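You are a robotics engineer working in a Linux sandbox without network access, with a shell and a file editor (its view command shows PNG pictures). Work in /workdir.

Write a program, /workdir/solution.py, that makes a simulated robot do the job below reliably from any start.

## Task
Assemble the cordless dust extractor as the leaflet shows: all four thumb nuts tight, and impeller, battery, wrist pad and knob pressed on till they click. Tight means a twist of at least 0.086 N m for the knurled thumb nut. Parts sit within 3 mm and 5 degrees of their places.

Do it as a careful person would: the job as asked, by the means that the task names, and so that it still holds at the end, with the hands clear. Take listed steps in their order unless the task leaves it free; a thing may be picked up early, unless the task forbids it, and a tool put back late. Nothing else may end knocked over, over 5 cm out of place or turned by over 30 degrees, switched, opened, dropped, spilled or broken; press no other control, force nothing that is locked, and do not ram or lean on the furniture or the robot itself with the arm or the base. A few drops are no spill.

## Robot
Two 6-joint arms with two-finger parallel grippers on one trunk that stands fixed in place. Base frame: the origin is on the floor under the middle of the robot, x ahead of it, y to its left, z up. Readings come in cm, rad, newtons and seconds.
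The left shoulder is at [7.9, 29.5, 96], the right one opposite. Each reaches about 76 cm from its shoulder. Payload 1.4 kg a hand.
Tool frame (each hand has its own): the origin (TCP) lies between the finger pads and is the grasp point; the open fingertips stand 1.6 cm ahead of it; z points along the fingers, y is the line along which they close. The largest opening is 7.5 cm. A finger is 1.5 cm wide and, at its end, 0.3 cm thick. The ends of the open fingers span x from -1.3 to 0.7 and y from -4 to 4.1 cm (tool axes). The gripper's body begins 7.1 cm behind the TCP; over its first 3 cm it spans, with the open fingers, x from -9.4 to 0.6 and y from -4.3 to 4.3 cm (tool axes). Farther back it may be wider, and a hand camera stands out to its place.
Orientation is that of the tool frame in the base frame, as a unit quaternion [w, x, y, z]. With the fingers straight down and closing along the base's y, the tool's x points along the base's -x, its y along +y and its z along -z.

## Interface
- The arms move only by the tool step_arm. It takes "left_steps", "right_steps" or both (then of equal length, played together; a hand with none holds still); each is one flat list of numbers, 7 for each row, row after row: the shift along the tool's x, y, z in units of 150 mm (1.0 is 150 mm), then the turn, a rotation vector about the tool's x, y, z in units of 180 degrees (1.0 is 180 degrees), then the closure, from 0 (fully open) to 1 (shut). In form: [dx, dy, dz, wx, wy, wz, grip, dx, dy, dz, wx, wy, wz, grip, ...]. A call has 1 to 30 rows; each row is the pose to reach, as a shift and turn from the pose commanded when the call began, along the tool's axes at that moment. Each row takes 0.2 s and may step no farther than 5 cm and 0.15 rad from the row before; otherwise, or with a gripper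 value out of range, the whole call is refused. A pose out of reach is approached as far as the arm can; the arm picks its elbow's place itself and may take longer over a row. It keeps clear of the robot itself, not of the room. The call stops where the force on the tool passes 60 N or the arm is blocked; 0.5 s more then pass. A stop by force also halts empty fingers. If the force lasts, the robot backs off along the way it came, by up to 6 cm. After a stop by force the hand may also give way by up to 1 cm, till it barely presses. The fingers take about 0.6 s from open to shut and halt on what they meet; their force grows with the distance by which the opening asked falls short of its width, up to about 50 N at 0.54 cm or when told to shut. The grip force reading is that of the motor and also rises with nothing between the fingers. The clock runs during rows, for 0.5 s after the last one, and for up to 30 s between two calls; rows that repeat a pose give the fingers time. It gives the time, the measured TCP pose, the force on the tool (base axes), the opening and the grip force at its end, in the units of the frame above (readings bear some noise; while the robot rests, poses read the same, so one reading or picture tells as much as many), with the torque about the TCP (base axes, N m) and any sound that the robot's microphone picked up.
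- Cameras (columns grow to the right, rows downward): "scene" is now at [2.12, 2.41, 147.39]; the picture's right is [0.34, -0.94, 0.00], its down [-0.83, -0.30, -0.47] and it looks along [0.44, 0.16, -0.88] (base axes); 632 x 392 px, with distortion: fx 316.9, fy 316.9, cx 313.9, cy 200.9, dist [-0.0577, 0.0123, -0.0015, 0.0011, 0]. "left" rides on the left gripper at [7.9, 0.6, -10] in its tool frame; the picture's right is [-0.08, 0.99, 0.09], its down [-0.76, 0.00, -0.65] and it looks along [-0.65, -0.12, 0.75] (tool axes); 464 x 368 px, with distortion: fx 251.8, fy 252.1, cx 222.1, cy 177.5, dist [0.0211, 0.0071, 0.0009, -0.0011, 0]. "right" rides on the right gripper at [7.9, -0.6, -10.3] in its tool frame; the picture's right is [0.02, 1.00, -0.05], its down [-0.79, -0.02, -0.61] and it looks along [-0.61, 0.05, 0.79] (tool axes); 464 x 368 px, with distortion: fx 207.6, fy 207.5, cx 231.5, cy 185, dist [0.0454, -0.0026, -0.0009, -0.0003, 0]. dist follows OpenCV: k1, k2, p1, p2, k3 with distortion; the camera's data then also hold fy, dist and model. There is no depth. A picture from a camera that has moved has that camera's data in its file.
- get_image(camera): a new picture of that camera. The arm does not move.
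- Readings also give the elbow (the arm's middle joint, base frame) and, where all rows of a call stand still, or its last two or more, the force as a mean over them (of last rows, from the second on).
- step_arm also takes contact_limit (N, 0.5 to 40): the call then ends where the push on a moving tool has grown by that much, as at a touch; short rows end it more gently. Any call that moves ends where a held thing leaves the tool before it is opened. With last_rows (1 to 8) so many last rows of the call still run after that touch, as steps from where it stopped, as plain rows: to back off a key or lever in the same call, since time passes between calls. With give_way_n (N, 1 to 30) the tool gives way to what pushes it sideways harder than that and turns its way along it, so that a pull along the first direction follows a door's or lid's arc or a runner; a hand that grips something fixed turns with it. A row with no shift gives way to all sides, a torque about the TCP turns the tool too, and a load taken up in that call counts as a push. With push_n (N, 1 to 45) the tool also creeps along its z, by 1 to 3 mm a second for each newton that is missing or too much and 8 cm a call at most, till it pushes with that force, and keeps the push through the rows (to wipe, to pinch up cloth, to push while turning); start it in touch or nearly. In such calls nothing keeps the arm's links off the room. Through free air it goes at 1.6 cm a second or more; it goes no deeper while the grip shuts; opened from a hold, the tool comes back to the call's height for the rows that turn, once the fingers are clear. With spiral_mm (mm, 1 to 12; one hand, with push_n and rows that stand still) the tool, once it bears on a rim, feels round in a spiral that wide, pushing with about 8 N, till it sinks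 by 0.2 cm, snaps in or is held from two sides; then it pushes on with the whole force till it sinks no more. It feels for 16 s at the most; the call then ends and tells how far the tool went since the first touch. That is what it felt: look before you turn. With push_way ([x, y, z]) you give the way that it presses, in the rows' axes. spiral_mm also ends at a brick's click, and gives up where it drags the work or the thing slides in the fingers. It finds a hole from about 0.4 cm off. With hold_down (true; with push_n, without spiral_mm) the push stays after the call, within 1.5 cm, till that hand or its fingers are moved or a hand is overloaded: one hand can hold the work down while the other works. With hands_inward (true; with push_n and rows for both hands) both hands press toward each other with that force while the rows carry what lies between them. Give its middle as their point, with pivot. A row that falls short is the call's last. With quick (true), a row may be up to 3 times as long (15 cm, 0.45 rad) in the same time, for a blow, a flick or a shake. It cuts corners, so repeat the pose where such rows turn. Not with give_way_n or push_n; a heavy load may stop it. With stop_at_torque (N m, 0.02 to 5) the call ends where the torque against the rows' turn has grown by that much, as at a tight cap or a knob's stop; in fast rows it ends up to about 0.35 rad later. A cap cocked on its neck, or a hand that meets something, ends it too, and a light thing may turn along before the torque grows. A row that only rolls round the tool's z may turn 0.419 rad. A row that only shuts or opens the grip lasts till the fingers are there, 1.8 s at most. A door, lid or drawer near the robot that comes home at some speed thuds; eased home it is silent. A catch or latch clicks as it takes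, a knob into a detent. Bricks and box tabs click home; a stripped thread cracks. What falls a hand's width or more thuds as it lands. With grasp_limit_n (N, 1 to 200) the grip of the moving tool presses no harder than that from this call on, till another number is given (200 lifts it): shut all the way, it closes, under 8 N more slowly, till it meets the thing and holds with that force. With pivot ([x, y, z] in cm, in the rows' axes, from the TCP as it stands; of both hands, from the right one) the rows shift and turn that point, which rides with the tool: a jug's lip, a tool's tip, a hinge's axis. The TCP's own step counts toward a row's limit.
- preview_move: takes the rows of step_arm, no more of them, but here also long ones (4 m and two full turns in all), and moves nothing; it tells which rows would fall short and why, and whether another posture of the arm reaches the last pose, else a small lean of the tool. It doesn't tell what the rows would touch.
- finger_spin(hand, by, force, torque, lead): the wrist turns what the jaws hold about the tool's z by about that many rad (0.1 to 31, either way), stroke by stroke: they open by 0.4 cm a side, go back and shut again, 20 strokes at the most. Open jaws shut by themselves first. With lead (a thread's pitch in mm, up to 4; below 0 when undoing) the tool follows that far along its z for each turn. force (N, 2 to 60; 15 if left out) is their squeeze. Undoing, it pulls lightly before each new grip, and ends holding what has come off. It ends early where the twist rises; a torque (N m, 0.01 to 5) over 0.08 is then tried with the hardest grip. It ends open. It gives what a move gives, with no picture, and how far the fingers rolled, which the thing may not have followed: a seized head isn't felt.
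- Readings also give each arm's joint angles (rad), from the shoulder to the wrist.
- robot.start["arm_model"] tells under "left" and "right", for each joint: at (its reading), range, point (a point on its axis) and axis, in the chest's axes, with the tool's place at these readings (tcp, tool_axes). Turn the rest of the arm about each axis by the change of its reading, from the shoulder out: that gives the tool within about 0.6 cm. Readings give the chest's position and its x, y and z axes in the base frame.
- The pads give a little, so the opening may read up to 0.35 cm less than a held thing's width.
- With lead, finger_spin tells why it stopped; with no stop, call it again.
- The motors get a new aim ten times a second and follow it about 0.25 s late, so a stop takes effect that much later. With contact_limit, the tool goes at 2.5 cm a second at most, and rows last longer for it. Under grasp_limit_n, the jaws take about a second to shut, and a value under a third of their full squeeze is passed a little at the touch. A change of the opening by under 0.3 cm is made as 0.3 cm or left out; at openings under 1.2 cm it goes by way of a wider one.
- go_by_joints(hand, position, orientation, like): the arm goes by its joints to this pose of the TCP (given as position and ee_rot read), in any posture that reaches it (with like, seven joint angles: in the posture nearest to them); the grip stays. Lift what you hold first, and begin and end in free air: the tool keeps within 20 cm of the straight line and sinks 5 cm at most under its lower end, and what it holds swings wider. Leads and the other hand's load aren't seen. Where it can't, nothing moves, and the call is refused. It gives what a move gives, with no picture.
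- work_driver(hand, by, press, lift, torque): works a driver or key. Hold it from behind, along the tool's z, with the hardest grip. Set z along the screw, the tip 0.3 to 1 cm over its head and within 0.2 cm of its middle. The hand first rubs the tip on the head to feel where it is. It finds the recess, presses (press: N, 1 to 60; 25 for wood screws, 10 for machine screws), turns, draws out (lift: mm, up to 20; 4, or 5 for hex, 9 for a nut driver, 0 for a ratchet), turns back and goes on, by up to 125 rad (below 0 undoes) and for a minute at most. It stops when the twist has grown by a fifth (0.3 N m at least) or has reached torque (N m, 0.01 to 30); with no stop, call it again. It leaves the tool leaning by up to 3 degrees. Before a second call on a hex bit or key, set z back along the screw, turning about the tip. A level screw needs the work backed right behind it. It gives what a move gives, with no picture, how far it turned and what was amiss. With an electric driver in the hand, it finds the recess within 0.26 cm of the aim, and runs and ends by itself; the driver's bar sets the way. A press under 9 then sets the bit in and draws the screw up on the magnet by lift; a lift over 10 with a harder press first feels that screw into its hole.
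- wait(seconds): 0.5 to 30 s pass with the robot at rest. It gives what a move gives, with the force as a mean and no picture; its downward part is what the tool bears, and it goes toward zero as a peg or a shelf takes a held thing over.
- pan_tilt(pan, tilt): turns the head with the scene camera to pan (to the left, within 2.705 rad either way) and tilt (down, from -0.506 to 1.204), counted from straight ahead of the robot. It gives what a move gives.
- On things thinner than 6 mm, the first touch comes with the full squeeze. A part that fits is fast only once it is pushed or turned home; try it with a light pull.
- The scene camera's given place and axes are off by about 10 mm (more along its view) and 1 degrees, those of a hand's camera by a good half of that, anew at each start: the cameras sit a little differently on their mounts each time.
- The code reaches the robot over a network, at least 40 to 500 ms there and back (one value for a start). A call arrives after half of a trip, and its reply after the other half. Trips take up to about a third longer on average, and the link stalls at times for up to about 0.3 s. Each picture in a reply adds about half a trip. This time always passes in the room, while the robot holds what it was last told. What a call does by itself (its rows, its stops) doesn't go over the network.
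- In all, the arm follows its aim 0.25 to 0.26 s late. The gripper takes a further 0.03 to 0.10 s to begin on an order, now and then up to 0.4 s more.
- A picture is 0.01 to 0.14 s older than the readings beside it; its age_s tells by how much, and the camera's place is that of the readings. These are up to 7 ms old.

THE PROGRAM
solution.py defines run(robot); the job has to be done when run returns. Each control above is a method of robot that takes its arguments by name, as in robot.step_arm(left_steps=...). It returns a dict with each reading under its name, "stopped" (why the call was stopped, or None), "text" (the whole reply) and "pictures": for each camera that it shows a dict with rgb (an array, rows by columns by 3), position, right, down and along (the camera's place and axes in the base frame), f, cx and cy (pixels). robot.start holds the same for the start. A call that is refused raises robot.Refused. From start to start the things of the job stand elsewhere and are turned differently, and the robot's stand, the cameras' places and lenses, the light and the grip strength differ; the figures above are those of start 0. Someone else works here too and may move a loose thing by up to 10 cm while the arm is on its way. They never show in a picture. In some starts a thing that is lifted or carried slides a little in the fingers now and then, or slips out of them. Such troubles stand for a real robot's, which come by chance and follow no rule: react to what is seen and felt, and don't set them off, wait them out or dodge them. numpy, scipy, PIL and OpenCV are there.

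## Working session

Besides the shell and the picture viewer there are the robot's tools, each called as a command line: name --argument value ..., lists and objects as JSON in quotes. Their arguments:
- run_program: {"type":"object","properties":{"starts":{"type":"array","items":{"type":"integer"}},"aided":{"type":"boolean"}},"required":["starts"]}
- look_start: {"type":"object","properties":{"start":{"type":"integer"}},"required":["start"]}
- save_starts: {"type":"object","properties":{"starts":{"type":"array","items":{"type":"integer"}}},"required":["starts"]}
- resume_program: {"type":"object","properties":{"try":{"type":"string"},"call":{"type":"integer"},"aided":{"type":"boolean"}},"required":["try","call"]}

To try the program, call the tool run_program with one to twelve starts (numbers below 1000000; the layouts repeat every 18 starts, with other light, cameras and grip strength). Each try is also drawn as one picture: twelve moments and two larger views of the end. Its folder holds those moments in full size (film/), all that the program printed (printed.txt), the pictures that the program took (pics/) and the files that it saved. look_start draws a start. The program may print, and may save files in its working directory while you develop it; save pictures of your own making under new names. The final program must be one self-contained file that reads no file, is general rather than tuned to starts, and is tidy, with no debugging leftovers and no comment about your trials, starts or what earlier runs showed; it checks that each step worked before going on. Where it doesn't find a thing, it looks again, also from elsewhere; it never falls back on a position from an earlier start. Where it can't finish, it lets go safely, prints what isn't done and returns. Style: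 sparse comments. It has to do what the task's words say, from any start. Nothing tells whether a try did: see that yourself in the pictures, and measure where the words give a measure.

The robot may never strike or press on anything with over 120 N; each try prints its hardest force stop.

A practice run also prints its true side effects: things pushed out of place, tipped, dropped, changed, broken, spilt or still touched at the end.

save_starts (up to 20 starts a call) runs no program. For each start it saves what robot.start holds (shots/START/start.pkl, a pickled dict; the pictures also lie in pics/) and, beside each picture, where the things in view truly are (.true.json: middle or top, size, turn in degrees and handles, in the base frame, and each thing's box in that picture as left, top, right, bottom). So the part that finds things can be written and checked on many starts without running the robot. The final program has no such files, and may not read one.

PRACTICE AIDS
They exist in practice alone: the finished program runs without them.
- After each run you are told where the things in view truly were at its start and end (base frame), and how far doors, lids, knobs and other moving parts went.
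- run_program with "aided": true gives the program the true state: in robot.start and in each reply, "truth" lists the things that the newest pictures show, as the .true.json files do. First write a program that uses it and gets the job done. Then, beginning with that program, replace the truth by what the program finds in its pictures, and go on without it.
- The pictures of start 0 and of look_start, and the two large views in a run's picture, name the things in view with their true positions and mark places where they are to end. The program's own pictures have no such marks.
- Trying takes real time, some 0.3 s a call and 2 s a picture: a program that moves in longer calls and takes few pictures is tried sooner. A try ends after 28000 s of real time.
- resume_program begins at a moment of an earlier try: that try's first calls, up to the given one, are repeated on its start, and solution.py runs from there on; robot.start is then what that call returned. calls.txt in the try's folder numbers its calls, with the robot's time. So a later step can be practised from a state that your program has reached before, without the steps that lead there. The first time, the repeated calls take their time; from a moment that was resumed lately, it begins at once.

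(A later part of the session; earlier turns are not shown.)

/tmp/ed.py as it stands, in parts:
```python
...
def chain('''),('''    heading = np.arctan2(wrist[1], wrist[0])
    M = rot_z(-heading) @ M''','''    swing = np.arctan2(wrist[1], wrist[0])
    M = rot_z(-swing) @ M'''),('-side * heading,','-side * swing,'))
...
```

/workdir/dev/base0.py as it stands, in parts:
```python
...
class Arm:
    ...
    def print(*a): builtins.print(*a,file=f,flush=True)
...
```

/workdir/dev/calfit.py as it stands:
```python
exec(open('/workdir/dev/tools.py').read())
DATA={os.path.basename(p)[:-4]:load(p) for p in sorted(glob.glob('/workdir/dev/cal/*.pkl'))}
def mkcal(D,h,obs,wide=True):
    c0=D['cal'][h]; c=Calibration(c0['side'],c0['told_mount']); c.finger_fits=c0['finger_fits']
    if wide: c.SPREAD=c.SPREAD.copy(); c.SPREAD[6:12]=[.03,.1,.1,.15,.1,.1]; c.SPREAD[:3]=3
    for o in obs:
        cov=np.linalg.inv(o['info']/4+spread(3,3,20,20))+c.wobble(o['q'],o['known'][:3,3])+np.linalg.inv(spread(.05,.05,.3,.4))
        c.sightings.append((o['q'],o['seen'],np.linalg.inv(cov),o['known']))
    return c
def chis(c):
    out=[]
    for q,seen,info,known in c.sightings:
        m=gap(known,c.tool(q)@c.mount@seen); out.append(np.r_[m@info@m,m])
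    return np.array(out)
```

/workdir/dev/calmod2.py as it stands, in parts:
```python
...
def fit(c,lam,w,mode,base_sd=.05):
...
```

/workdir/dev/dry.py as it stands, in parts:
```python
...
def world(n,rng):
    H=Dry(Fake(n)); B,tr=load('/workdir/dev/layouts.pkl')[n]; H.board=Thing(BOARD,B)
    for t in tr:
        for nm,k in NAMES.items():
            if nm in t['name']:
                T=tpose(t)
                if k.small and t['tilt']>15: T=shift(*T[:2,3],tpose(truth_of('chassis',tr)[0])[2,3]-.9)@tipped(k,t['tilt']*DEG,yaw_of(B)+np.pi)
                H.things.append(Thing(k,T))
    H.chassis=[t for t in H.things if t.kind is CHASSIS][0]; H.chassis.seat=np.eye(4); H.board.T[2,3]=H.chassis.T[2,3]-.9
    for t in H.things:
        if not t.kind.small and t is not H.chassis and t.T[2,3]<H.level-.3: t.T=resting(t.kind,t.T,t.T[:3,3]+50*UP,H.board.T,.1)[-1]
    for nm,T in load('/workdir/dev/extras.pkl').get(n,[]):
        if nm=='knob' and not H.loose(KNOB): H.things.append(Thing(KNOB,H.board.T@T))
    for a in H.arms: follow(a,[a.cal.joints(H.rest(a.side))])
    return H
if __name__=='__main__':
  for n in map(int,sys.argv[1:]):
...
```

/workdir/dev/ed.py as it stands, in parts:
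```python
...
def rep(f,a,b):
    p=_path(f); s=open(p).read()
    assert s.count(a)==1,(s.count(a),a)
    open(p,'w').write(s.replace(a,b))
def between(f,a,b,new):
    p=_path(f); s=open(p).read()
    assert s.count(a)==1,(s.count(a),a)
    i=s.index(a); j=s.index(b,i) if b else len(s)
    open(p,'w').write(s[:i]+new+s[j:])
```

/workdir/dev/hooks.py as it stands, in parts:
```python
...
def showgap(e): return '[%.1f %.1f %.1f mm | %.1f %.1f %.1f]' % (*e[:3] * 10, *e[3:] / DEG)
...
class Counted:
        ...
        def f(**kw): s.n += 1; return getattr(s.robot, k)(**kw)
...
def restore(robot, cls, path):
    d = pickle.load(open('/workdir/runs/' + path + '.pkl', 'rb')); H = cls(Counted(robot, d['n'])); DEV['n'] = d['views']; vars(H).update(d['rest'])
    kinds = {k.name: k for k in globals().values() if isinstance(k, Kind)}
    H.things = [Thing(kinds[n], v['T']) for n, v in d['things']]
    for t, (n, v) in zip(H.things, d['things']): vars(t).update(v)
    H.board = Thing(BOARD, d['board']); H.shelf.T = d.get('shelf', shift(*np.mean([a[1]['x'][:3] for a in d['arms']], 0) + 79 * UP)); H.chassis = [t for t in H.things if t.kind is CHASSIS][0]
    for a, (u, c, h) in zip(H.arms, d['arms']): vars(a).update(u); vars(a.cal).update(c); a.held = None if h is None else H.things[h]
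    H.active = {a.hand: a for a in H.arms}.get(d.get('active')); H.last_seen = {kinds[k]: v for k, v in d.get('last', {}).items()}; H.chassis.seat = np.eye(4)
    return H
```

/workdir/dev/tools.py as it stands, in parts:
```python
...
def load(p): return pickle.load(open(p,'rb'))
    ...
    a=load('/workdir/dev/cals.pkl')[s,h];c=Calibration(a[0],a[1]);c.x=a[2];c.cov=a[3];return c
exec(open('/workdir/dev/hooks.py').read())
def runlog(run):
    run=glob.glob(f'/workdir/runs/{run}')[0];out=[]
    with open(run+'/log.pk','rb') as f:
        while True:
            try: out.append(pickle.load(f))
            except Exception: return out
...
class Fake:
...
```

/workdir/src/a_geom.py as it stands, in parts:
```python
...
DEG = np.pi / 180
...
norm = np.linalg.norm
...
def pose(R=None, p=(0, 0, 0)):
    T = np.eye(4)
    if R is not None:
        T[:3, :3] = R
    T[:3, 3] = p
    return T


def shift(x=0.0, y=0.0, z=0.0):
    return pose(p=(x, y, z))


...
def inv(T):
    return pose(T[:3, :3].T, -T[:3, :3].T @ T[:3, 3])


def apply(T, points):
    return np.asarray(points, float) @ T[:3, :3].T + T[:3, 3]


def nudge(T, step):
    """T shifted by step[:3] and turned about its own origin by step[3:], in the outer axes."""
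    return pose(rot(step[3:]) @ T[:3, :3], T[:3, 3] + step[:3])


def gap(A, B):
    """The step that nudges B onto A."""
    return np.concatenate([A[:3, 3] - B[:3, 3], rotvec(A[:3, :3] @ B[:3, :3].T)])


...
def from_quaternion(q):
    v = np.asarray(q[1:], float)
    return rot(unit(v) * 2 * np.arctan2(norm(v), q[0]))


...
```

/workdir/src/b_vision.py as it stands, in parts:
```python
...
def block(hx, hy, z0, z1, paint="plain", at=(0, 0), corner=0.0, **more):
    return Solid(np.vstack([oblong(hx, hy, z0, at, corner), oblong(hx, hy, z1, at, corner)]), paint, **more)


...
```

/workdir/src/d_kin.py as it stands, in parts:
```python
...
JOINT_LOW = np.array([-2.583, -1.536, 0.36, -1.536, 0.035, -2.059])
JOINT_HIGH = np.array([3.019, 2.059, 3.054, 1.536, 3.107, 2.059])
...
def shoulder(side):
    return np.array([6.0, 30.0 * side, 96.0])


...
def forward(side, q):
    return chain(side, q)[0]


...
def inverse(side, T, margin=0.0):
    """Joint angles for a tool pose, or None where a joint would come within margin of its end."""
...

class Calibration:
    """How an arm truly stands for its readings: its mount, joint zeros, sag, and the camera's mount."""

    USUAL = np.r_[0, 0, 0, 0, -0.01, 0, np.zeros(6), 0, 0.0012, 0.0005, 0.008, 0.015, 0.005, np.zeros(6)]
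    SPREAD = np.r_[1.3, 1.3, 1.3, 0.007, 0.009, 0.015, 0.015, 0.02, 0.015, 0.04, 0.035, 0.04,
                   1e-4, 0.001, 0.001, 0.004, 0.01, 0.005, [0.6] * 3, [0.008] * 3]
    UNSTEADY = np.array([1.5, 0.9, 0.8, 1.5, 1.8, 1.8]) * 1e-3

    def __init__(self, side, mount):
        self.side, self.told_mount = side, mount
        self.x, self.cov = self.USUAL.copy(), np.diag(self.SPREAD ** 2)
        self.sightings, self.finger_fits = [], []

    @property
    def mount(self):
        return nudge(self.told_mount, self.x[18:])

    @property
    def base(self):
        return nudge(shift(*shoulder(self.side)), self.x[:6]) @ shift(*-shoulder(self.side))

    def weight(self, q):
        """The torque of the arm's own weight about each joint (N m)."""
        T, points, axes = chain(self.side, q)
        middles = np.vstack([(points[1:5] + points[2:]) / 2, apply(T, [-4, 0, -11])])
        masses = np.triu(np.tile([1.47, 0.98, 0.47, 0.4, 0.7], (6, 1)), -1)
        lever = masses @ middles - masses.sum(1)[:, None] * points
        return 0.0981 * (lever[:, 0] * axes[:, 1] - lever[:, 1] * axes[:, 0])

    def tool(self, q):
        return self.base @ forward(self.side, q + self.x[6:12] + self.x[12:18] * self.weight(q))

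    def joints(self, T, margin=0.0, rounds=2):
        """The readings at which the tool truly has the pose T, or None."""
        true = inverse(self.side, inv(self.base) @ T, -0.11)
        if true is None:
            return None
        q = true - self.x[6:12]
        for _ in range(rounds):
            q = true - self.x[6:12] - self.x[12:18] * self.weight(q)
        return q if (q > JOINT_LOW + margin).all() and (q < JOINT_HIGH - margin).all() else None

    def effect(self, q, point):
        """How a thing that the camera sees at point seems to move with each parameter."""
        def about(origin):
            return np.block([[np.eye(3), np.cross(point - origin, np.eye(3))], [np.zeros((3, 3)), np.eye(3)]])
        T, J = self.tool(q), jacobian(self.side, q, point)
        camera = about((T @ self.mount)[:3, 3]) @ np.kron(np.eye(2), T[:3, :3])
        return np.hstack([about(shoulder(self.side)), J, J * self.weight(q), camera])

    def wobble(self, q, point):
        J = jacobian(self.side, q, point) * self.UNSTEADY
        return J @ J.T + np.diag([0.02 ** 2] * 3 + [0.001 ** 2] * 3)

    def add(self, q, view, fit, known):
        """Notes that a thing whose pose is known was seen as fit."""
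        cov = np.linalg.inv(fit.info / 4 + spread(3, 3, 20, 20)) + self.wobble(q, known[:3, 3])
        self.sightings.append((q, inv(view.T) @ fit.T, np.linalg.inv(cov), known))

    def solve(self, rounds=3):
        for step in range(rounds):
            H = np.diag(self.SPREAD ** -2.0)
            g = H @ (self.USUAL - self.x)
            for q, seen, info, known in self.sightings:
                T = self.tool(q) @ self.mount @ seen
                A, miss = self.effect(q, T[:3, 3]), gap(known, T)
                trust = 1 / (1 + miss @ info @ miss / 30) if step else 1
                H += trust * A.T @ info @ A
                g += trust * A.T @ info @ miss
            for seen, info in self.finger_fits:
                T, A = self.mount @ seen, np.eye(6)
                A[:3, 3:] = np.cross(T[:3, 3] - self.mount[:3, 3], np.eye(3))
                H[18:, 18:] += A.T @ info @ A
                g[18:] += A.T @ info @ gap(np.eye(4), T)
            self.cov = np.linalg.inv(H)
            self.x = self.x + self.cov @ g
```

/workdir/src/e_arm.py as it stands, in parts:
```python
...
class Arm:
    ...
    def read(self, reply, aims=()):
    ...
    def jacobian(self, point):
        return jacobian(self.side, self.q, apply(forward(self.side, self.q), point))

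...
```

```bash
cd /workdir; cat > /tmp/t.py <<'E'
import sys; A=sys.argv[1:]
exec(open('/workdir/dev/calmod2.py').read())
def comp(side,q,d,lam,w):
    J=jacobian(side,q)*np.r_[.01,.01,.01,1,1,1][:,None]
    s=J.T@np.linalg.solve(J@J.T+lam**2*np.eye(6),np.r_[d*.01,0,0,0]); return s*min(1,w/(abs(s).max()+1e-9))
out=[]
for run,h in zip(A[::2],A[1::2]):
  D=DATA[run]; obs=[o for o in D['obs'] if o['hand']==h and o['n'] not in (249,351)]; out+=[run+h]
  for lam,w,mode in [(l,w,m) for m in (0,2) for l,w in ((.003,.1),(.003,.12),(.003,.15),(.003,.2),(.03,.12))]:
    c=mkcal(D,h,obs); x,ch,cost=fit(c,lam,w,mode)
    out.append(' '.join(map(str,(lam,w,mode,' %5.0f %4.1f'%(cost,np.median(ch)),(x[3:6]*1e3).round().astype(int),(x[6:12]*1e3).round().astype(int),x[13:18]*1e3,x[24:]))))
print('\n'.join(out))
E
export OMP_NUM_THREADS=1; python3 /tmp/t.py 035_start111 right & python3 /tmp/t.py 033_start86 left 035_start111 left; wait
python3 - <<'E'
exec(open('/workdir/dev/tools.py').read())
L=[d for d in runlog('035_start111') if d['kind']=='reply' and d['hand']=='right' and d['q'][2]<.7]
for d in L[:30:5]:
    r=d['r']; q=np.delete(r['right_joint angles'],2); print(q,showgap(gap(pose(from_quaternion(r['right_ee_rot']),r['right_position']),forward(-1,q))))
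E
```

```text
035_start111right
0.003 0.1 0    187  4.8 [  0 -24   0] [ -2  39  -9  87 -10 -24] [ 0.4 -1.   7.5 16.   5. ] [ 2.  -0.4 -0.1]
0.003 0.12 0    167  3.7 [ -1 -23  -1] [ -3  31   0  83 -10 -24] [ 0.5 -0.8  8.2 14.7  5. ] [ 2.1 -0.2 -0. ]
0.003 0.15 0    151  4.1 [ -2 -19   0] [ -1  19  15  75  -9 -22] [ 0.5 -0.6  8.9 14.   5. ] [ 2.4 -0.1  0.1]
0.003 0.2 0    165  4.5 [ -4 -12   0] [  1  -1  36  65  -7 -18] [ 0.6 -0.2  9.2 12.7  5. ] [2.8 0.1 0.2]
0.03 0.12 0    206  4.8 [ -3 -19  -1] [ -2  24   4  83  -9 -24] [ 0.3 -1.   7.8 16.3  5. ] [ 2.3 -0.1 -0.1]
0.003 0.1 2    188  5.2 [  2 -25  -1] [ -4  42 -11  87 -11 -25] [ 0.5 -1.   7.3 15.6  5. ] [ 1.8 -0.4 -0.1]
0.003 0.12 2    167  4.2 [  2 -25  -1] [ -4  35  -3  83 -11 -24] [ 0.6 -0.7  8.1 14.6  5. ] [ 1.9 -0.3 -0.1]
0.003 0.15 2    152  4.1 [  1 -22  -1] [ -4  24  10  77 -10 -22] [ 0.7 -0.4  8.7 14.4  5. ] [ 2.2 -0.2 -0. ]
0.003 0.2 2    165  4.6 [ -1 -18  -1] [ -2   5  30  67  -9 -18] [ 0.9  0.1  9.2 13.8  5. ] [ 2.5 -0.   0.1]
0.03 0.12 2    236  4.3 [ -3 -18  -1] [ -3  21  14  80 -11 -24] [ 0.4 -1.9  7.5 17.4  5. ] [ 2.2 -0.2 -0.2]
033_start86left
0.003 0.1 0     99  2.7 [1 0 4] [ -18  -27   28 -114  -64  -28] [ 1.7  0.8  3.3 15.4  5. ] [-1.6 -0.2  0.8]
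0.003 0.12 0     87  2.1 [ 0 -5  5] [ -18  -14   17 -109  -65  -28] [ 1.5  0.6  4.  15.7  5. ] [-1.9 -0.1  0.7]
0.003 0.15 0     86  2.2 [ -3 -12   5] [ -19    7    2 -102  -65  -28] [ 1.   0.2  4.9 16.2  5. ] [-2.2  0.   0.6]
0.003 0.2 0    100  2.9 [ -3 -12   5] [ -19    9    7 -110  -66  -29] [ 0.9  0.1  5.4 16.   5. ] [-2.2  0.1  0.7]
0.03 0.12 0     93  2.3 [-1 -7  5] [ -19  -14   15 -110  -65  -29] [ 1.7  0.7  3.8 15.9  5. ] [-2.  -0.1  0.7]
0.003 0.1 2    102  3.0 [ 0 -1  4] [ -18  -28   25 -110  -65  -28] [ 1.8  0.9  3.1 16.   5. ] [-1.7 -0.1  0.6]
0.003 0.12 2     91  2.3 [-2 -6  4] [ -18  -13   13 -106  -66  -28] [ 1.6  0.8  3.2 16.5  5. ] [-2.   0.   0.5]
0.003 0.15 2     92  2.1 [ -4 -13   5] [ -19    5    0 -100  -67  -28] [ 1.3  0.6  3.7 17.1  5. ] [-2.3  0.1  0.5]
0.003 0.2 2    110  2.4 [ -4 -14   5] [-19   1  -1 -97 -67 -29] [ 1.4  0.4  5.  16.4  5. ] [-2.3  0.1  0.2]
0.03 0.12 2    100  2.3 [-2 -7  5] [ -18  -18   12 -103  -66  -28] [ 1.9  0.9  3.3 16.2  5. ] [-2.   0.   0.4]
035_start111left
0.003 0.1 0    102  2.2 [ -4 -14  -2] [  9  -2  14 -68  24 -14] [ 1.   0.3  5.5 26.1  5. ] [-1.1 -0.1  0.3]
0.003 0.12 0     94  2.1 [ -5 -16  -2] [  9   7  10 -69  24 -15] [ 0.8  0.2  5.7 25.4  5. ] [-1.2 -0.1  0.4]
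0.003 0.15 0     91  2.0 [ -7 -19  -2] [  8  19   2 -68  24 -16] [ 0.6 -0.1  5.8 23.6  5. ] [-1.5 -0.   0.4]
0.003 0.2 0    132  2.6 [ -3 -11  -2] [  9 -28  22 -66  24 -17] [ 1.8 -0.1  6.9 24.2  5. ] [-1.1 -0.1 -0.1]
0.03 0.12 0    109  2.4 [ -7 -19  -2] [  9   6   4 -63  24 -15] [ 1.3 -0.   5.3 25.6  5. ] [-1.4 -0.   0.2]
0.003 0.1 2    109  2.3 [ -5 -15  -2] [  9  -2   9 -64  24 -15] [ 1.2  0.4  5.1 26.6  5. ] [-1.2 -0.1  0.2]
0.003 0.12 2    102  2.4 [ -7 -18  -2] [  8   6   3 -62  24 -16] [ 1.1  0.3  4.9 25.5  5. ] [-1.4 -0.1  0.2]
0.003 0.15 2    103  2.3 [ -9 -22  -2] [  7  20  -7 -61  24 -17] [ 1.   0.1  5.2 24.7  5. ] [-1.7  0.   0.2]
0.003 0.2 2    121  2.5 [ -6 -16  -2] [  8 -13   9 -61  24 -17] [ 1.8 -0.1  5.9 25.   5. ] [-1.4 -0.  -0.1]
0.03 0.12 2    117  2.4 [ -8 -21  -2] [  8   4   0 -60  24 -15] [ 1.5  0.2  5.1 25.6  5. ] [-1.5  0.   0.1]
[0.47 1.04 0.65 1.29 1.55 0.01] [0.1 0.3 0.6 mm | -0.0 -0.0 0.1]
```

```bash
cd /workdir; cat > dev/calmod3.py <<'E'
exec(open('/workdir/dev/calfit.py').read())
from scipy.optimize import least_squares
np.set_printoptions(precision=1,linewidth=250)
def fit(c,cap,mode,joint_sd=.1):
    sd=c.SPREAD.copy(); sd[3:6]=.03; sd[6:9]=joint_sd; mu=c.USUAL; P=shoulder(c.side)+[40,0,-15]
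    Ws=[c.weight(s[0]) for s in c.sightings]; Ls=[np.linalg.cholesky(s[2]).T for s in c.sightings]; Lf=[np.linalg.cholesky(f[1]).T for f in c.finger_fits]
    Js=[np.linalg.inv(jacobian(c.side,s[0])) for s in c.sightings]; Ps=[forward(c.side,s[0])[:3,3]-P for s in c.sightings]
    def res(u,parts=False):
        x=mu+u*sd; c.x=x; M=c.mount; r=[]
        for (q,seen,info,known),wt,L,J,p in zip(c.sightings,Ws,Ls,Js,Ps):
            s=J@np.r_[x[:3]+np.cross(x[3:6],p),x[3:6]*mode]; s=s*min(1,cap/(abs(s).max()+1e-9))
            e=L@gap(known,forward(c.side,q+s+x[6:12]+x[12:18]*wt)@M@seen); r.append(e)
        if parts: return x,np.array([e@e for e in r])
        return np.r_[np.concatenate([e/(1+e@e/30)**.25 for e in r]),np.concatenate([L@gap(np.eye(4),M@f[0]) for f,L in zip(c.finger_fits,Lf)]),u]
    s=least_squares(res,np.zeros(len(sd)),max_nfev=10); x,ch=res(s.x,True); return x,ch,2*s.cost
E
cat > /tmp/t.py <<'E'
import sys; A=sys.argv[1:]
exec(open('/workdir/dev/calmod3.py').read())
out=[]
for run,h in zip(A[::2],A[1::2]):
  D=DATA[run]; obs=[o for o in D['obs'] if o['hand']==h and o['n'] not in (249,351)]; out+=[run+h]
  for cap,mode,js in [(l,m,j) for m in (0,1) for l in (.15,) for j in (.1,.005)]:
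    c=mkcal(D,h,obs); x,ch,cost=fit(c,cap,mode,js)
    out.append(' '.join(map(str,(cap,mode,js,' %5.0f %4.1f'%(cost,np.median(ch)),x[:3],(x[3:6]*1e3).round().astype(int),(x[6:12]*1e3).round().astype(int),x[13:18]*1e3))))
print('\n'.join(out))
E
export OMP_NUM_THREADS=1; python3 /tmp/t.py 035_start111 right 033_start85 right 033_start82 left & python3 /tmp/t.py 033_start86 left 035_start111 left 033_start78 right; wait
```

```text
033_start86left
0.15 0 0.1     93  2.5 [-2.1  0.1  0.5] [-1 -4  1] [ -22   -9    3 -101  -63  -29] [ 1.3  0.1  5.5 18.   5. ]
0.15 0 0.005    106  2.5 [-2.2  0.4  0.6] [-1 -3 10] [ -13   -2    0 -101  -62  -22] [ 0.9  0.2  5.4 18.5  5. ]
0.15 1 0.1     72  2.2 [-1.9  0.1  1. ] [ -4 -16   4] [-20   6   0 -96 -66 -29] [ 1.   0.1  5.5 14.7  5. ]
0.15 1 0.005     80  2.3 [-2.   0.5  0.9] [ -4 -14  14] [-10   2   0 -96 -65 -29] [ 1.2  0.1  5.7 15.2  5. ]
035_start111left
0.15 0 0.1     94  2.4 [-1.2 -0.8  0.2] [ -3  -8 -20] [ -6 -24  18 -73  24 -29] [ 1.7 -0.1  3.9 24.1  5. ]
0.15 0 0.005    100  2.6 [-1.3 -0.6  0.4] [ -1  -5 -16] [ -2  -3   4 -70  25 -26] [ 0.6  0.6  4.1 23.5  5. ]
0.15 1 0.1     68  1.9 [-1.1 -1.5  0.7] [ -5 -15 -36] [-23   1   9 -68  25 -16] [ 0.9 -0.   7.2 16.8  5. ]
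0.15 1 0.005     78  1.9 [-1.2 -0.9  0.7] [ -5 -14 -21] [ -9   2   4 -66  25 -17] [ 0.9  0.2  6.6 18.7  5. ]
033_start78right
0.15 0 0.1     84  3.4 [1.7 1.  0.3] [-1 -5 20] [-10 -16  26  29  32 -42] [1.3 0.2 5.2 7.6 5. ]
0.15 0 0.005     94  4.4 [1.4 0.8 0.3] [-1 -5 14] [ -7  -2   5  39  33 -39] [0.8 1.1 4.6 5.9 5. ]
0.15 1 0.1     72  2.2 [1.6 1.1 0.3] [  2 -15  19] [-14  -4  10  44  28 -30] [1.2 0.2 5.8 9.6 5. ]
0.15 1 0.005     78  2.2 [1.5 0.9 0.3] [  3 -15  13] [ -8   0   2  48  29 -30] [1.1 0.6 5.4 9.5 5. ]
035_start111right
0.15 0 0.1    157  4.7 [ 2.4 -0.2  0. ] [ -2 -17  -6] [  4  -9  16  77   3 -20] [ 1.4 -0.5  6.9 19.2  5. ]
0.15 0 0.005    161  4.8 [ 2.3 -0.2  0.1] [ -2 -16  -6] [  3  -1   6  79   3 -20] [ 1.1  0.4  6.3 19.6  5. ]
0.15 1 0.1    106  2.2 [ 2.6 -0.2  0.4] [ -3 -20  -7] [  1   7  14  82  -9 -20] [ 0.4 -0.1 10.6 11.1  5. ]
0.15 1 0.005    112  2.5 [ 2.5 -0.2  0.3] [ -3 -20  -8] [  2   4   7  84  -9 -21] [ 0.7  0.8 10.2 11.3  5. ]
033_start85right
0.15 0 0.1     69  2.5 [-1.1 -1.4  0.7] [  0 -26 -16] [  9 -14  12 -68 -42  50] [ 1.6  0.5  8.3 14.4  5. ]
0.15 0 0.005     74  2.3 [-1.2 -1.3  0.8] [  0 -25 -13] [  4  -3   3 -66 -42  46] [ 1.1  1.1  8.3 14.8  5. ]
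0.15 1 0.1     61  1.8 [-1.1 -1.6  0.7] [ -5 -14 -19] [  9  -2   6 -60 -55  38] [ 0.8  0.1  8.1 16.4  5. ]
0.15 1 0.005     63  1.7 [-1.2 -1.5  0.7] [ -5 -15 -16] [  5   0   2 -58 -56  38] [ 0.8  0.3  8.2 17.4  5. ]
033_start82left
0.15 0 0.1    127  3.7 [ 1.  -0.2 -0.1] [  1 -10  -1] [ 17 -36  21  14  50 -15] [ 2.   0.3  4.8 14.1  4.9]
0.15 0 0.005    148  4.1 [ 0.8 -0.4  0.1] [ 2 -4 -6] [ 12  -7   3  19  48 -17] [ 0.6  0.9  5.  12.   4.9]
0.15 1 0.1    113  3.0 [ 1.1 -0.1  0. ] [ -1 -16   2] [ 19 -25  16  24  44 -13] [ 1.7  0.2  5.4 18.1  4.9]
0.15 1 0.005    126  3.4 [ 1.  -0.7  0.4] [ -2 -23 -13] [  3  -1   0  30  43 -11] [ 1.2  0.   4.  14.8  5. ]
```

```bash
cd /workdir; python3 - <<'E'
exec(open('/workdir/dev/tools.py').read())
for run in ('035_start111','033_start86'):
  L=[d for d in runlog(run) if d['kind']=='reply' and d['q'][2]<.72]
  for d in L[::max(1,len(L)//12)]:
    r=d['r']; print(run,'%.0f'%d['clock'],d['hand'][0],d['tag'],d['q'],((d['aim']-d['motor'])*1e3).round(0).astype(int))
E
cat > /tmp/t.py <<'E'
import sys; A=sys.argv[1:]
exec(open('/workdir/dev/calmod3.py').read())
out=[]; h=A[0]
for run,D in DATA.items():
    obs=[o for o in D['obs'] if o['hand']==h]
    if len(obs)<10: continue
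    c=mkcal(D,h,obs); x,ch,cost=fit(c,.15,1,np.array([.0005,.005,.005]))
    c=mkcal(D,h,[o for o,k in zip(obs,ch) if k<25]); x,ch,cost=fit(c,.15,1,np.array([.0005,.005,.005])); out.append((run,h,x,len(ch),cost))
pickle.dump(out,open(f'/workdir/dev/cal_{h}.pkl','wb'))
E
export OMP_NUM_THREADS=1; python3 /tmp/t.py left & python3 /tmp/t.py right; wait
python3 - <<'E'
import pickle,numpy as np
np.set_printoptions(precision=2,suppress=True,linewidth=200)
for h in ('left','right'):
    R=pickle.load(open(f'/workdir/dev/cal_{h}.pkl','rb')); X=np.array([r[2] for r in R]); print(h,len(R),np.array([r[4]/r[3] for r in R]).round(1))
    A=np.c_[np.ones(len(X)),X[:,9:12]]; Y=X[:,:6]*[1,1,1,100,100,100]; B=np.linalg.lstsq(A,Y,rcond=None)[0]; print(B); print('res',(Y-A@B).std(0)); print('mean',X[:,6:18].mean(0)*1e3); print('sd',X[:,6:18].std(0)*1e3)
E
```

```text
035_start111 23 r cal [0.47 1.04 0.65 1.29 1.56 0.01] [11 21 -7  6 -7 15]
035_start111 39 r cal [ 0.42  1.12  0.49  1.28  1.47 -0.64] [  8  29 -22  21   7  16]
035_start111 1896 r put thumb nut [0.73 1.12 0.54 1.39 1.9  1.67] [  0  30 -25  24  -5  -8]
035_start111 2194 l put battery [ 0.54  1.23  0.67  0.96  1.   -0.92] [  6  21  -1 -10 -25 -16]
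035_start111 2197 l put battery [ 0.53  1.23  0.67  0.95  1.   -0.93] [ -7   0   1 -13  -1   0]
035_start111 2201 l put battery [ 0.53  1.23  0.67  0.95  0.99 -0.93] [  1   0   0   0 -21   0]
035_start111 2205 l put battery [ 0.54  1.23  0.67  0.95  1.   -0.93] [-6  0 -2  0 18  0]
035_start111 2210 l put battery [ 0.54  1.22  0.69  0.95  0.99 -0.92] [  1 -45   5 -19 -21  10]
035_start111 2213 l put battery [ 0.54  1.22  0.65  0.99  0.99 -0.92] [ -2 -40 -25  12  -1   0]
035_start111 2216 l put battery [ 0.54  1.22  0.66  0.96  0.99 -0.93] [  1 -34   7 -16 -22   0]
035_start111 2219 l put battery [ 0.54  1.22  0.67  0.96  0.99 -0.93] [  0  -2   2 -20 -22   0]
035_start111 2223 l put battery [ 0.54  1.23  0.68  0.95  0.99 -0.93] [ 1 36 -8  6  4  0]
035_start111 2227 l put battery [ 0.54  1.23  0.68  0.94  0.99 -0.93] [ 13  43  28 -34  12  13]
035_start111 2233 l put battery [ 0.54  1.23  0.7   0.92  0.99 -0.92] [ 14  44  10 -11  10   9]
035_start111 2240 l put battery [ 0.54  1.23  0.69  0.93  0.99 -0.92] [ 2  2  2 -1  2  0]
035_start111 2243 l put battery [ 0.54  1.21  0.63  1.02  0.99 -0.92] [ -3 -29 -33  19   0  -4]
033_start86 498 l put damper [ 0.45  1.03  0.71  1.37  1.5  -0.85] [ -8  30 -22  15 -14 -24]
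033_start86 657 r put thumb nut [0.79 1.17 0.63 1.46 1.89 1.87] [-13  30  -8  19  -7  18]
033_start86 659 r put thumb nut [0.79 1.17 0.63 1.46 1.89 1.87] [-2  3 -3  3  0 -3]
033_start86 660 r put thumb nut [0.79 1.17 0.63 1.46 1.89 1.87] [-3  1  1 -2 -2 -2]
033_start86 668 r tighten [ 0.75  1.01  0.65  1.39  1.32 -1.12] [-11  26 -16   7 -17 -36]
033_start86 994 r put thumb nut [0.6  1.2  0.57 1.42 1.91 1.69] [ 10  35 -19  23 -11  14]
033_start86 995 r put thumb nut [0.6  1.2  0.55 1.44 1.91 1.69] [  1  -6  21 -14   0  -5]
033_start86 996 r put thumb nut [0.6  1.21 0.44 1.5  1.91 1.69] [ 0 29 -6 22 -2 -2]
033_start86 1005 r tighten [ 0.53  1.06  0.7   1.28  1.23 -1.19] [-10  22 -12  10 -19 -27]
033_start86 1336 r put thumb nut [0.73 1.26 0.47 1.2  1.94 1.04] [ 8  3 39  2 17 13]
033_start86 1337 r put thumb nut [0.73 1.26 0.44 1.22 1.94 1.05] [  1  -8  32 -19  -3 -12]
033_start86 1338 r put thumb nut [0.73 1.27 0.38 1.25 1.94 1.05] [ -1 -11  53 -28  -2  -4]
left 21 [2.6 4.1 1.6 4.4 1.9 3.6 3.6 2.5 2.  1.3 2.2 2.  2.  3.9 3.  2.1 3.1 2.3 3.2 2.7 3.1]
[[  0.22  -0.02   0.44  -0.18  -1.57   0.14]
 [ 22.04   0.05  -2.58   0.28  -3.02   2.22]
 [  1.02 -16.4   -1.29  -1.25   3.32 -32.57]
 [  0.02   4.16  -2.05   4.07   3.78  -6.57]]
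res [0.1  0.04 0.13 0.28 0.46 0.32]
mean [ -0.02   0.45   0.08 -10.86   3.93  -0.99  -0.     0.95   0.24   6.9   16.76   4.97]
sd [ 0.07  1.45  2.56 43.77 34.79 30.13  0.    0.16  0.37  2.33  2.74  0.02]
right 21 [4.2 4.4 2.1 4.6 2.3 5.3 2.1 1.9 2.1 3.2 2.6 2.4 2.6 4.7 3.4 2.7 4.2 3.3 3.9 1.4 2.7]
[[ 0.23 -0.03  0.37  0.04 -1.66 -0.12]
 [26.29 -0.26 -1.31 -2.99 -2.44 -3.11]
 [-4.78 19.89 -4.05 11.81 -6.02 26.18]
 [-0.4  -3.19 -0.15 -0.74 -0.34  2.11]]
res [0.13 0.08 0.17 0.46 0.45 0.32]
mean [ 0.   -0.09  1.02  1.16 -5.59 18.16  0.    0.86  0.4   7.29 14.59  4.98]
sd [ 0.06  1.48  2.46 40.2  22.76 38.6   0.    0.23  0.3   2.31  3.46  0.03]
```

```bash
cd /workdir; cat dev/ed.py; cat > /tmp/ev.py <<'E'
import sys; A=sys.argv[1:]
exec(open('/workdir/dev/calfit.py').read())
np.set_printoptions(precision=1,linewidth=250)
def ev(sp=None):
    allm=[]; worst=[]
    for run,D in DATA.items():
        for h in ('left','right'):
            obs=[o for o in D['obs'] if o['hand']==h and o['share']>.8 and o['count']>150]
            test=[o for o in obs if o['tag']!='cal']
            if len(test)<5: continue
            c=mkcal(D,h,[],False); K=[o for o in obs if o['tag']=='cal'][0]['known']
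            if sp is not None: c.SPREAD=sp
            c.sightings=[(q,s,i,K) for q,s,i,k in D['cal'][h]['sightings']]; c.solve(6)
            t=mkcal(D,h,test); t.x=c.x; m=chis(t); allm.append(m); worst.append((round(np.percentile(norm(m[:,1:4],axis=1),90)*10,1),run[-3:]+h[0]))
    m=np.vstack(allm); print('rms mm',np.sqrt((m[:,1:4]**2).mean(0))*10,'p90',np.percentile(abs(m[:,1:4]),90,axis=0)*10,np.percentile(abs(m[:,4:]),90,axis=0)/DEG*10,'z99 %.1f'%(np.percentile(abs(m[:,3]),99)*10),[(float(a),b) for a,b in sorted(worst)[-5:]])
ev()
E
python3 /tmp/ev.py; grep -n "cal\.x\|\.cov\|cal\.base\|\.weight(" src/*.py | grep -v d_kin
```

```text
def _path(f): return '/workdir/' + (f if '/' in f else f'src/{f}.py')
def rep(f,a,b):
    p=_path(f); s=open(p).read()
    assert s.count(a)==1,(s.count(a),a)
    open(p,'w').write(s.replace(a,b))
def between(f,a,b,new):
    p=_path(f); s=open(p).read()
    assert s.count(a)==1,(s.count(a),a)
    i=s.index(a); j=s.index(b,i) if b else len(s)
    open(p,'w').write(s[:i]+new+s[j:])
rms mm [1.7 1.7 1.2] p90 [2.5 2.1 1.9] [4.3 4.8 6.2] z99 4.1 [(5.4, 't78r'), (5.4, 't82l'), (5.8, '111l'), (6.2, 't86l'), (10.3, '111r')]
src/g_eyes.py:235:        self.shelf.T = shift(*np.mean([arm.cal.x[:3] for arm in self.arms], 0) + SHELF_HEIGHT * UP)
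src/g_eyes.py:314:        say(arm.cal.x[:3], arm.cal.x[3:18] * 1e3, arm.cal.x[18:21], arm.cal.x[21:] * 1e3)  #dev
src/i_job.py:55:            self.arms[0].cal.x[:3] = arm.cal.x[:3]
```

```bash
cd /workdir; cp -r src snaps/src_pre2 2>/dev/null; python3 - <<'E'
exec(open('/workdir/dev/ed.py').read())
between('d_kin','class Calibration:','    def wobble(','''class Calibration:
    """How an arm truly stands for its readings: its mount, joint zeros, sag, and the camera's mount."""

    USUAL = np.r_[np.zeros(13), 0.0009, 0.0003, 0.007, 0.015, 0.005, np.zeros(6)]
    SPREAD = np.r_[1.3, 1.3, 1.3, 0.006, 0.007, 0.015, 0.004, 0.008, 0.008, 0.05, 0.04, 0.045,
                   1e-4, 0.0005, 0.0007, 0.004, 0.008, 0.005, [0.6] * 3, [0.008] * 3]
    UNSTEADY = np.array([1.5, 0.9, 0.8, 1.5, 1.8, 1.8]) * 1e-3
    MASSES = np.triu(np.tile([1.47, 0.98, 0.47, 0.4, 0.7], (6, 1)), -1)

    def __init__(self, side, mount):
        self.side, self.told_mount, self.x = side, mount, self.USUAL.copy()
        self.sightings, self.finger_fits = [], []

    @property
    def mount(self):
        return nudge(self.told_mount, self.x[18:])

    @property
    def base(self):
        return nudge(shift(*shoulder(self.side)), self.x[:6]) @ shift(*-shoulder(self.side))

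    def weight(self, T, points, axes):
        """The torque of the arm's own weight about each joint (N m)."""
        middles = np.vstack([(points[1:5] + points[2:]) / 2, apply(T, [-4, 0, -11])])
        lever = self.MASSES @ middles - self.MASSES.sum(1)[:, None] * points
        return 0.0981 * (lever[:, 0] * axes[:, 1] - lever[:, 1] * axes[:, 0])

    def error(self, q, x):
        """How far the joints stand from their readings. These make up for the wrist's zeros
        by a shift of the whole arm, which fades as the arm stretches."""
        T, points, axes = chain(self.side, q)
        pitch, sway = x[9], self.side * (x[11] / 4 - x[10])
        shifted = np.linalg.solve(np.c_[np.cross(axes, points[0] - points), axes].T,
                                  [23 * pitch, 5 * sway, -0.24 - 2 * pitch, 0, -0.016, 0.3 * sway])
        return x[6:12] + x[12:18] * self.weight(T, points, axes) + shifted * min(1, 0.15 / abs(shifted).max())

    def tool(self, q):
        return self.base @ forward(self.side, q + self.error(q, self.x))

    def joints(self, T, margin=0.0):
        """The readings at which the tool truly has the pose T, or None."""
        true = inverse(self.side, inv(self.base) @ T, -0.15)
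        if true is None or true[2] < JOINT_LOW[2] + margin:
            return None
        q = true - self.x[6:12]
        for _ in range(8):
            q, before = np.clip(true - self.error(q, self.x), JOINT_LOW, JOINT_HIGH), q
            if abs(q - before).max() < 0.001 + margin / 8:
                break
        return q if (q > JOINT_LOW + margin).all() and (q < JOINT_HIGH - margin).all() else None

    def effect(self, q, point):
        """How a thing that the camera sees at point seems to move with each parameter."""
        def about(origin):
            return np.block([[np.eye(3), np.cross(point - origin, np.eye(3))], [np.zeros((3, 3)), np.eye(3)]])
        T, error = self.tool(q), self.error(q, self.x)
        slopes = [(self.error(q, self.x + step) - error) / 1e-5 for step in 1e-5 * np.eye(24)[6:18]]
        camera = about((T @ self.mount)[:3, 3]) @ np.kron(np.eye(2), T[:3, :3])
        return np.hstack([about(shoulder(self.side)), jacobian(self.side, q + error, point) @ np.transpose(slopes), camera])

''')
rep('d_kin','''            self.cov = np.linalg.inv(H)
            self.x = self.x + self.cov @ g
''','''            self.x = self.x + np.linalg.solve(H, g)
''')
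E
cat >> /tmp/ev.py <<'E'
for j,s in (((.002,.004,.004),(.0003,.0004)),((.004,.015,.015),(.0005,.0007)),((.004,.008,.008),(.001,.001))):
    sp=Calibration.SPREAD.copy(); sp[6:9]=j; sp[13:15]=s; ev(sp)
sp=Calibration.SPREAD.copy(); sp[3:5]=.004; ev(sp)
E
python3 /tmp/ev.py
```

```text
rms mm [1.3 1.2 1. ] p90 [2.1 1.9 1.6] [4.2 4.4 6.1] z99 3.2 [(4.2, 't86l'), (4.5, 't82l'), (4.6, 't86l'), (4.9, 't82r'), (4.9, 't83r')]
rms mm [1.3 1.2 1. ] p90 [2.1 1.9 1.5] [4.2 4.3 6.1] z99 3.2 [(4.2, 't86l'), (4.4, 't82l'), (4.5, 't83r'), (4.5, 't86l'), (5.1, 't82r')]
rms mm [1.3 1.2 1. ] p90 [2.1 1.9 1.6] [4.2 4.4 6.1] z99 3.1 [(4.2, 't86l'), (4.4, 't82l'), (4.7, 't86l'), (4.9, 't82r'), (5.4, 't83r')]
rms mm [1.3 1.2 1. ] p90 [2.1 1.9 1.6] [4.2 4.4 6.1] z99 3.3 [(4.2, 't86l'), (4.4, 't82l'), (4.6, 't86l'), (4.8, 't83r'), (4.9, 't82r')]
rms mm [1.3 1.2 0.9] p90 [2.2 2.  1.5] [4.1 4.3 6.1] z99 2.8 [(4.1, 't86r'), (4.2, 't82l'), (4.4, 't86l'), (4.6, 't82r'), (5.3, 't83r')]
```

```bash
cd /workdir; python3 - <<'E'
exec(open('/workdir/dev/ed.py').read())
rep('d_kin','1.3, 0.006, 0.007, 0.015,','1.3, 0.005, 0.005, 0.015,')
rep('i_job','self.arms[0].cal.x[:3] = arm.cal.x[:3]','self.arms[0].cal.x[:6] = gap(arm.cal.base @ shift(*shoulder(1)), shift(*shoulder(1)))')
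rep('dev/hooks.py',"    H.active = {a.hand","    for a in H.arms:\n        if 'cov' in vars(a.cal): del a.cal.cov; a.cal.x[:18] = a.cal.USUAL[:18]; a.cal.solve(8)\n    H.active = {a.hand")
exec(open('/workdir/dev/tools.py').read())
H=restore(Fake(),Job,'035_start111/cp_s08'); rng=np.random.default_rng(0)
for a in H.arms:
    c=a.cal; print(c.x[:3],c.x[3:18]*1e3); E=[];t0=time.time()
    for _ in range(1500):
        q=np.array([rng.uniform(-.5,1.3),rng.uniform(.3,1.2),rng.uniform(.4,2.4),rng.uniform(0,1.4),rng.uniform(1,2.1),rng.uniform(-1.9,1.9)]); T=c.tool(q)
        r=[c.joints(T,m) for m in (.02,.08)]; E.append([q[2]]+[np.nan if p is None else norm(gap(c.tool(p),T)[:3]) for p in r])
    E=np.array(E); print((time.time()-t0)/1500)
    for lo,hi in ((.4,.5),(.5,.6),(.6,.8),(.8,1.1),(1.1,2.5)): m=(E[:,0]>lo)&(E[:,0]<hi); print(lo,np.isnan(E[m,1:]).mean(0),np.nanmax(np.r_[E[m,1:],[[0,0]]],0))
E
dev/sm 035 110 111 119 123
```

```text
[ 0.11 -0.07  1.47] [ -1.69   1.84  -4.04   0.29   1.97   0.69 -62.27  24.54 -16.53   0.     1.05   0.3    6.71  15.02   4.98]
0.0014965705871582032
0.4 [0.  0.3] [0.01 0.06]
0.5 [0. 0.] [0.02 0.03]
0.6 [0. 0.] [0.02 0.04]
0.8 [0. 0.] [0.01 0.01]
1.1 [0. 0.] [0.   0.02]
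[-0.09  0.11  0.65] [ -6.78  -4.27  -5.76  -0.41  -2.32   2.3   96.8  -13.77 -17.4    0.     0.77   0.42   8.06  14.54   4.97]
0.0014128427505493164
0.4 [0.92 0.95] [0.   0.02]
0.5 [0.29 0.72] [0.01 0.03]
0.6 [0. 0.] [0.01 0.06]
0.8 [0. 0.] [0.01 0.06]
1.1 [0. 0.] [0.01 0.04]
110 (2) |0@112 R30dddd L20 lu5.|1@273 L25.|2@311 L30.|3@347 R30.|4@413 L30.|5@480 L30.|6@543 R25.TT|7@870 R35 lu6.T [1004 chassis not where was] [1059 chassis not where was] [1105 fingers missed a thumb nut] [1184 fingers slipped off a thumb nut] [1209 fingers missed a thumb nut] [1232 fingers missed a thumb nut] FAILED|8@1242 R30 lu5.TT|9@1613 R40 [1630 thumb nut not where was] seek R30 lu5.T [1974 stopped in row 19 (right hand): held thing] [2001 stopped in row 14 (right hand): held thing]T|10@2044 R5.|11@2087 R25.|12@2141 R10.|13@2186 L30 lu5 [2275 something holds hand up] > L29.|14@2349 [2349 filter cannot be got at] R44 > [2410 right hand out of reach, approached as far] > L19 > R31.|15@2548 rake rake R35. END@2660 real 8742
111 (3) |0@77 R25ddddd R15 lu5.|1@223 L20 [254 fingers hold only top ofdamper] > L20.|2@329 L30 [351 fingers hold only top ofdamper] > L19 [399 fingers hold only top ofdamper] > L19.|3@458 L14 [477 fingers hold only top ofdamper] > L14.|4@534 L20.|5@571 L20 [588 fingers missed impeller] L20 [613 fingers missed impeller] R25.|6@674 R15 lu8.TT|7@1041 R15 lu5... lu5.TT|8@1411 R10 [1420 thumb nut lies other way up] R5 lu5.TT|9@1754 su R40 [1760 thumb nut lies other way up] R10 > R19 lu7.TT|10@2161 L35 lu5. askew [2252 battery not sit in place] R25.|11@2319 R25.|12@2393 R30 [2404 knob not where was] seek R30 [2438 fingers missed knob] seek R30...... lu5.. [2642 knob not go into place] > L20 [2697 knob not where was] askew seek L30.|13@2791 L21 [2872 something holds hand up] > L29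 [2946 something holds hand up] > L24 lu8 [3093 something holds hand up] > L29 lu8 [3244 something holds hand up] > L28 lu9 [3411 hand not come to rest over aim] > L25 lu8 [3552 something holds hand up] FAILED
119 (11) |0@79 L15.|1@153 L15.....|2@295 L15.|3@346 R30.|4@410 L20.|5@464 L20.|6@518 seek L15.TT|7@881 R20 lu5.TT|8@1222 L25 lu5 [1277 chassis not where was] [1285 stopped in row 9 (left hand): held thing l] seek R25 [1347 chassis not where was] > L20 [1394 thumb nut not where was] askew seek su L35 [1485 stopped in row 4 (left hand): force on too] su L42 [1525 thumb nut not where was] FAILED
123 (15) |0@83 L25ddd L15.|1@175 L25.|2@230 L20.|3@272 R0 > R24. askew [391damper not sit in place] askew seek su R40 [506damper not where was] askew seek R25 lu5...|4@629 L20.|5@677 L20.|6@729 L20dd L20.TT|7@1090 R20 lu5.TT|8@1429 L25 lu5.TTT|9@1809 R15.TT|10@2143 L10.|11@2198 R15.|12@2257 R25..|13@2319 L10.|14@2373 R25.|15@2415 R25. END@2476 real 8510
```

```bash
cd /workdir; W=170 dev/lg 035_start111 2791 2950 'PICK|held|base|line_up|PEEK|TROUBLE|gripped|dipped|PECK|travel'; dev/tr 035_start111 hood 2791 2950 .25
```

```text
2791.4 base 315 0.75 229 [2.0 -0.7 1.4 | 0 -0.2 -0.4]
2791.4 PICK hood left (60.83 33.79 76.15 | 0.7 6.1 y36.6) pitch 21.29 0.0
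2791.4 travel left (55.16 37.43 87.48 | 18.8 8.8 y12.6) short 0 ends 1.3 1.83
2799.6 line_up [5.9 4.2 0 | 3.2 -1.2 2.3] height 2.69 elbow 1.14
2802.0 line_up [1.0 3.6 0 | -1.4 -1.6 -1.1] height 1.12 elbow 1.13
2806.5 line_up [0.5 1.6 0 | -0.4 -1.3 0.1] height 1.17 elbow 1.14
2809.0 dipped [1.0 -1.4 3.7 | 0.4 0.8 -0.1]
2811.2 gripped 0.28 59.5 [-0.1 0.3 0 | 0.1 0 -0.0]
2812.8 travel left (39.47 3.63 92.93 | 24.0 0.4 y3.2) short 0 ends 0.69 1.2
2818.5 held 319 hood 0.95 276 [0.7 1.5 -1.4 | -0.9 -0.2 0.5]
2818.5 base 319 0.99 99 [0.5 -2.1 1.3 | -0.1 0.1 0.1]
2818.5 line_up [23.1 -21.0 0 | -6.6 -6.2 0.2] height 4.92 elbow 1.51
2822.6 held 320 hood 0.92 268 [-0.2 0 0.0 | 0 -0.1 -0.0]
2822.6 base 320 0.77 120 [-1.1 0.8 1.8 | 0 0 0.2]
2822.6 line_up [1.0 -1.0 0 | -0.4 -0.3 0.5] height 0.06 elbow 1.64
2842.3 held 321 hood 0.9 261 [0.2 0.5 0.4 | -0.3 -0.1 0.1]
2842.3 base 321 0.77 117 [0 -0.1 2.0 | 0 0 -0.1]
2842.3 line_up [1.9 -2.4 0 | -0.5 -0.1 -0.1] height 0.15 elbow 1.65
2860.3 held 322 hood 0.94 273 [0.1 0.1 0.2 | -0.1 -0.1 0.0]
2860.3 base 322 0.78 120 [0.1 0.2 2.3 | 0 0 0.1]
2860.3 line_up [2.8 -2.1 0 | -0.3 0 0.3] height 0.29 elbow 1.66
2872.6 TROUBLE something holds the hand up
2876.0 travel left (25.91 47.94 97.65 | 4.7 3.2 y34.4) short 0 ends -0.04 7.11
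2883.1 travel left (55.07 18.77 87.95 | 23.4 -0.9 y-3.8) short 0 ends 6.81 3.2
2893.2 PICK hood left (57.34 13.30 76.33 | 1.1 -0.5 y-0.9) pitch 28.86 0.0
2893.2 travel left (54.34 7.62 87.92 | 27.7 0 y1.1) short 0 ends 1.81 1.62
2896.8 line_up [2.1 -1.1 0 | -1.1 -3.5 -0.1] height 3.73 elbow 1.03
2900.5 line_up [-0.4 0.4 0 | 0.1 0.2 0.2] height 1.19 elbow 1.16
2902.8 dipped [1.6 -0.8 4.3 | -0.4 -0.7 -0.1]
2905.0 gripped 0.26 59.6 [0.0 0 0 | 0 0 -0.0]
2906.5 travel left (36.76 0.78 92.86 | -0.7 -29.2 y-92.1) short 0 ends 1.11 1.2
2912.9 held 326 hood 0.92 283 [0 -0.7 0.1 | 0.5 -0.1 -0.0]
2912.9 base 326 0.89 149 [0.9 -1.2 5.0 | 0.1 -0.1 -0.0]
2912.9 line_up [23.5 -15.7 0 | -4.4 -7.5 -0.4] height 4.52 elbow 1.57
2918.3 held 327 hood 0.86 268 [0.0 -0.5 0.3 | 0.3 0 -0.2]
2918.3 base 327 0.81 136 [-0.5 0.5 3.5 | 0 -0.1 -0.4]
2918.3 line_up [5.7 -4.3 0 | -0.8 -1.3 -0.7] height 0.23 elbow 1.7
2935.5 held 328 hood 0.89 278 [0.0 -0.5 0.5 | 0.3 0 -0.1]
2935.5 base 328 0.92 162 [-0.5 0.4 4.3 | 0.1 -0.1 0.2]
2935.5 line_up [3.9 -2.8 0 | -0.3 -0.7 0.2] height 0.41 elbow 1.72
2946.8 TROUBLE something holds the hand up
2791 315 left put knob [60.9, 34.9, 79.0] y 130.0 t 5
2818 319 left put hood [41.5, -1.1, 85.8] y 89.0 t 3
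2823 320 left put hood [42.3, -1.9, 81.1] y 89.0 t 0
2860 322 left put hood [42.1, -1.8, 81.4] y 89.0 t 0
2882 323 scene put hood [30.2, 44.6, 90.1] y 124.0 t 19
2897 324 left pick hood [57.5, 13.4, 79.3] y 89.0 t 0
2913 326 left put hood [41.5, -1.4, 85.7] y 0.0 t 3
2918 327 left put hood [42.0, -1.6, 81.4] y 0.0 t 1
2936 328 left put hood [42.1, -1.7, 81.7] y -1.0 t 0
```

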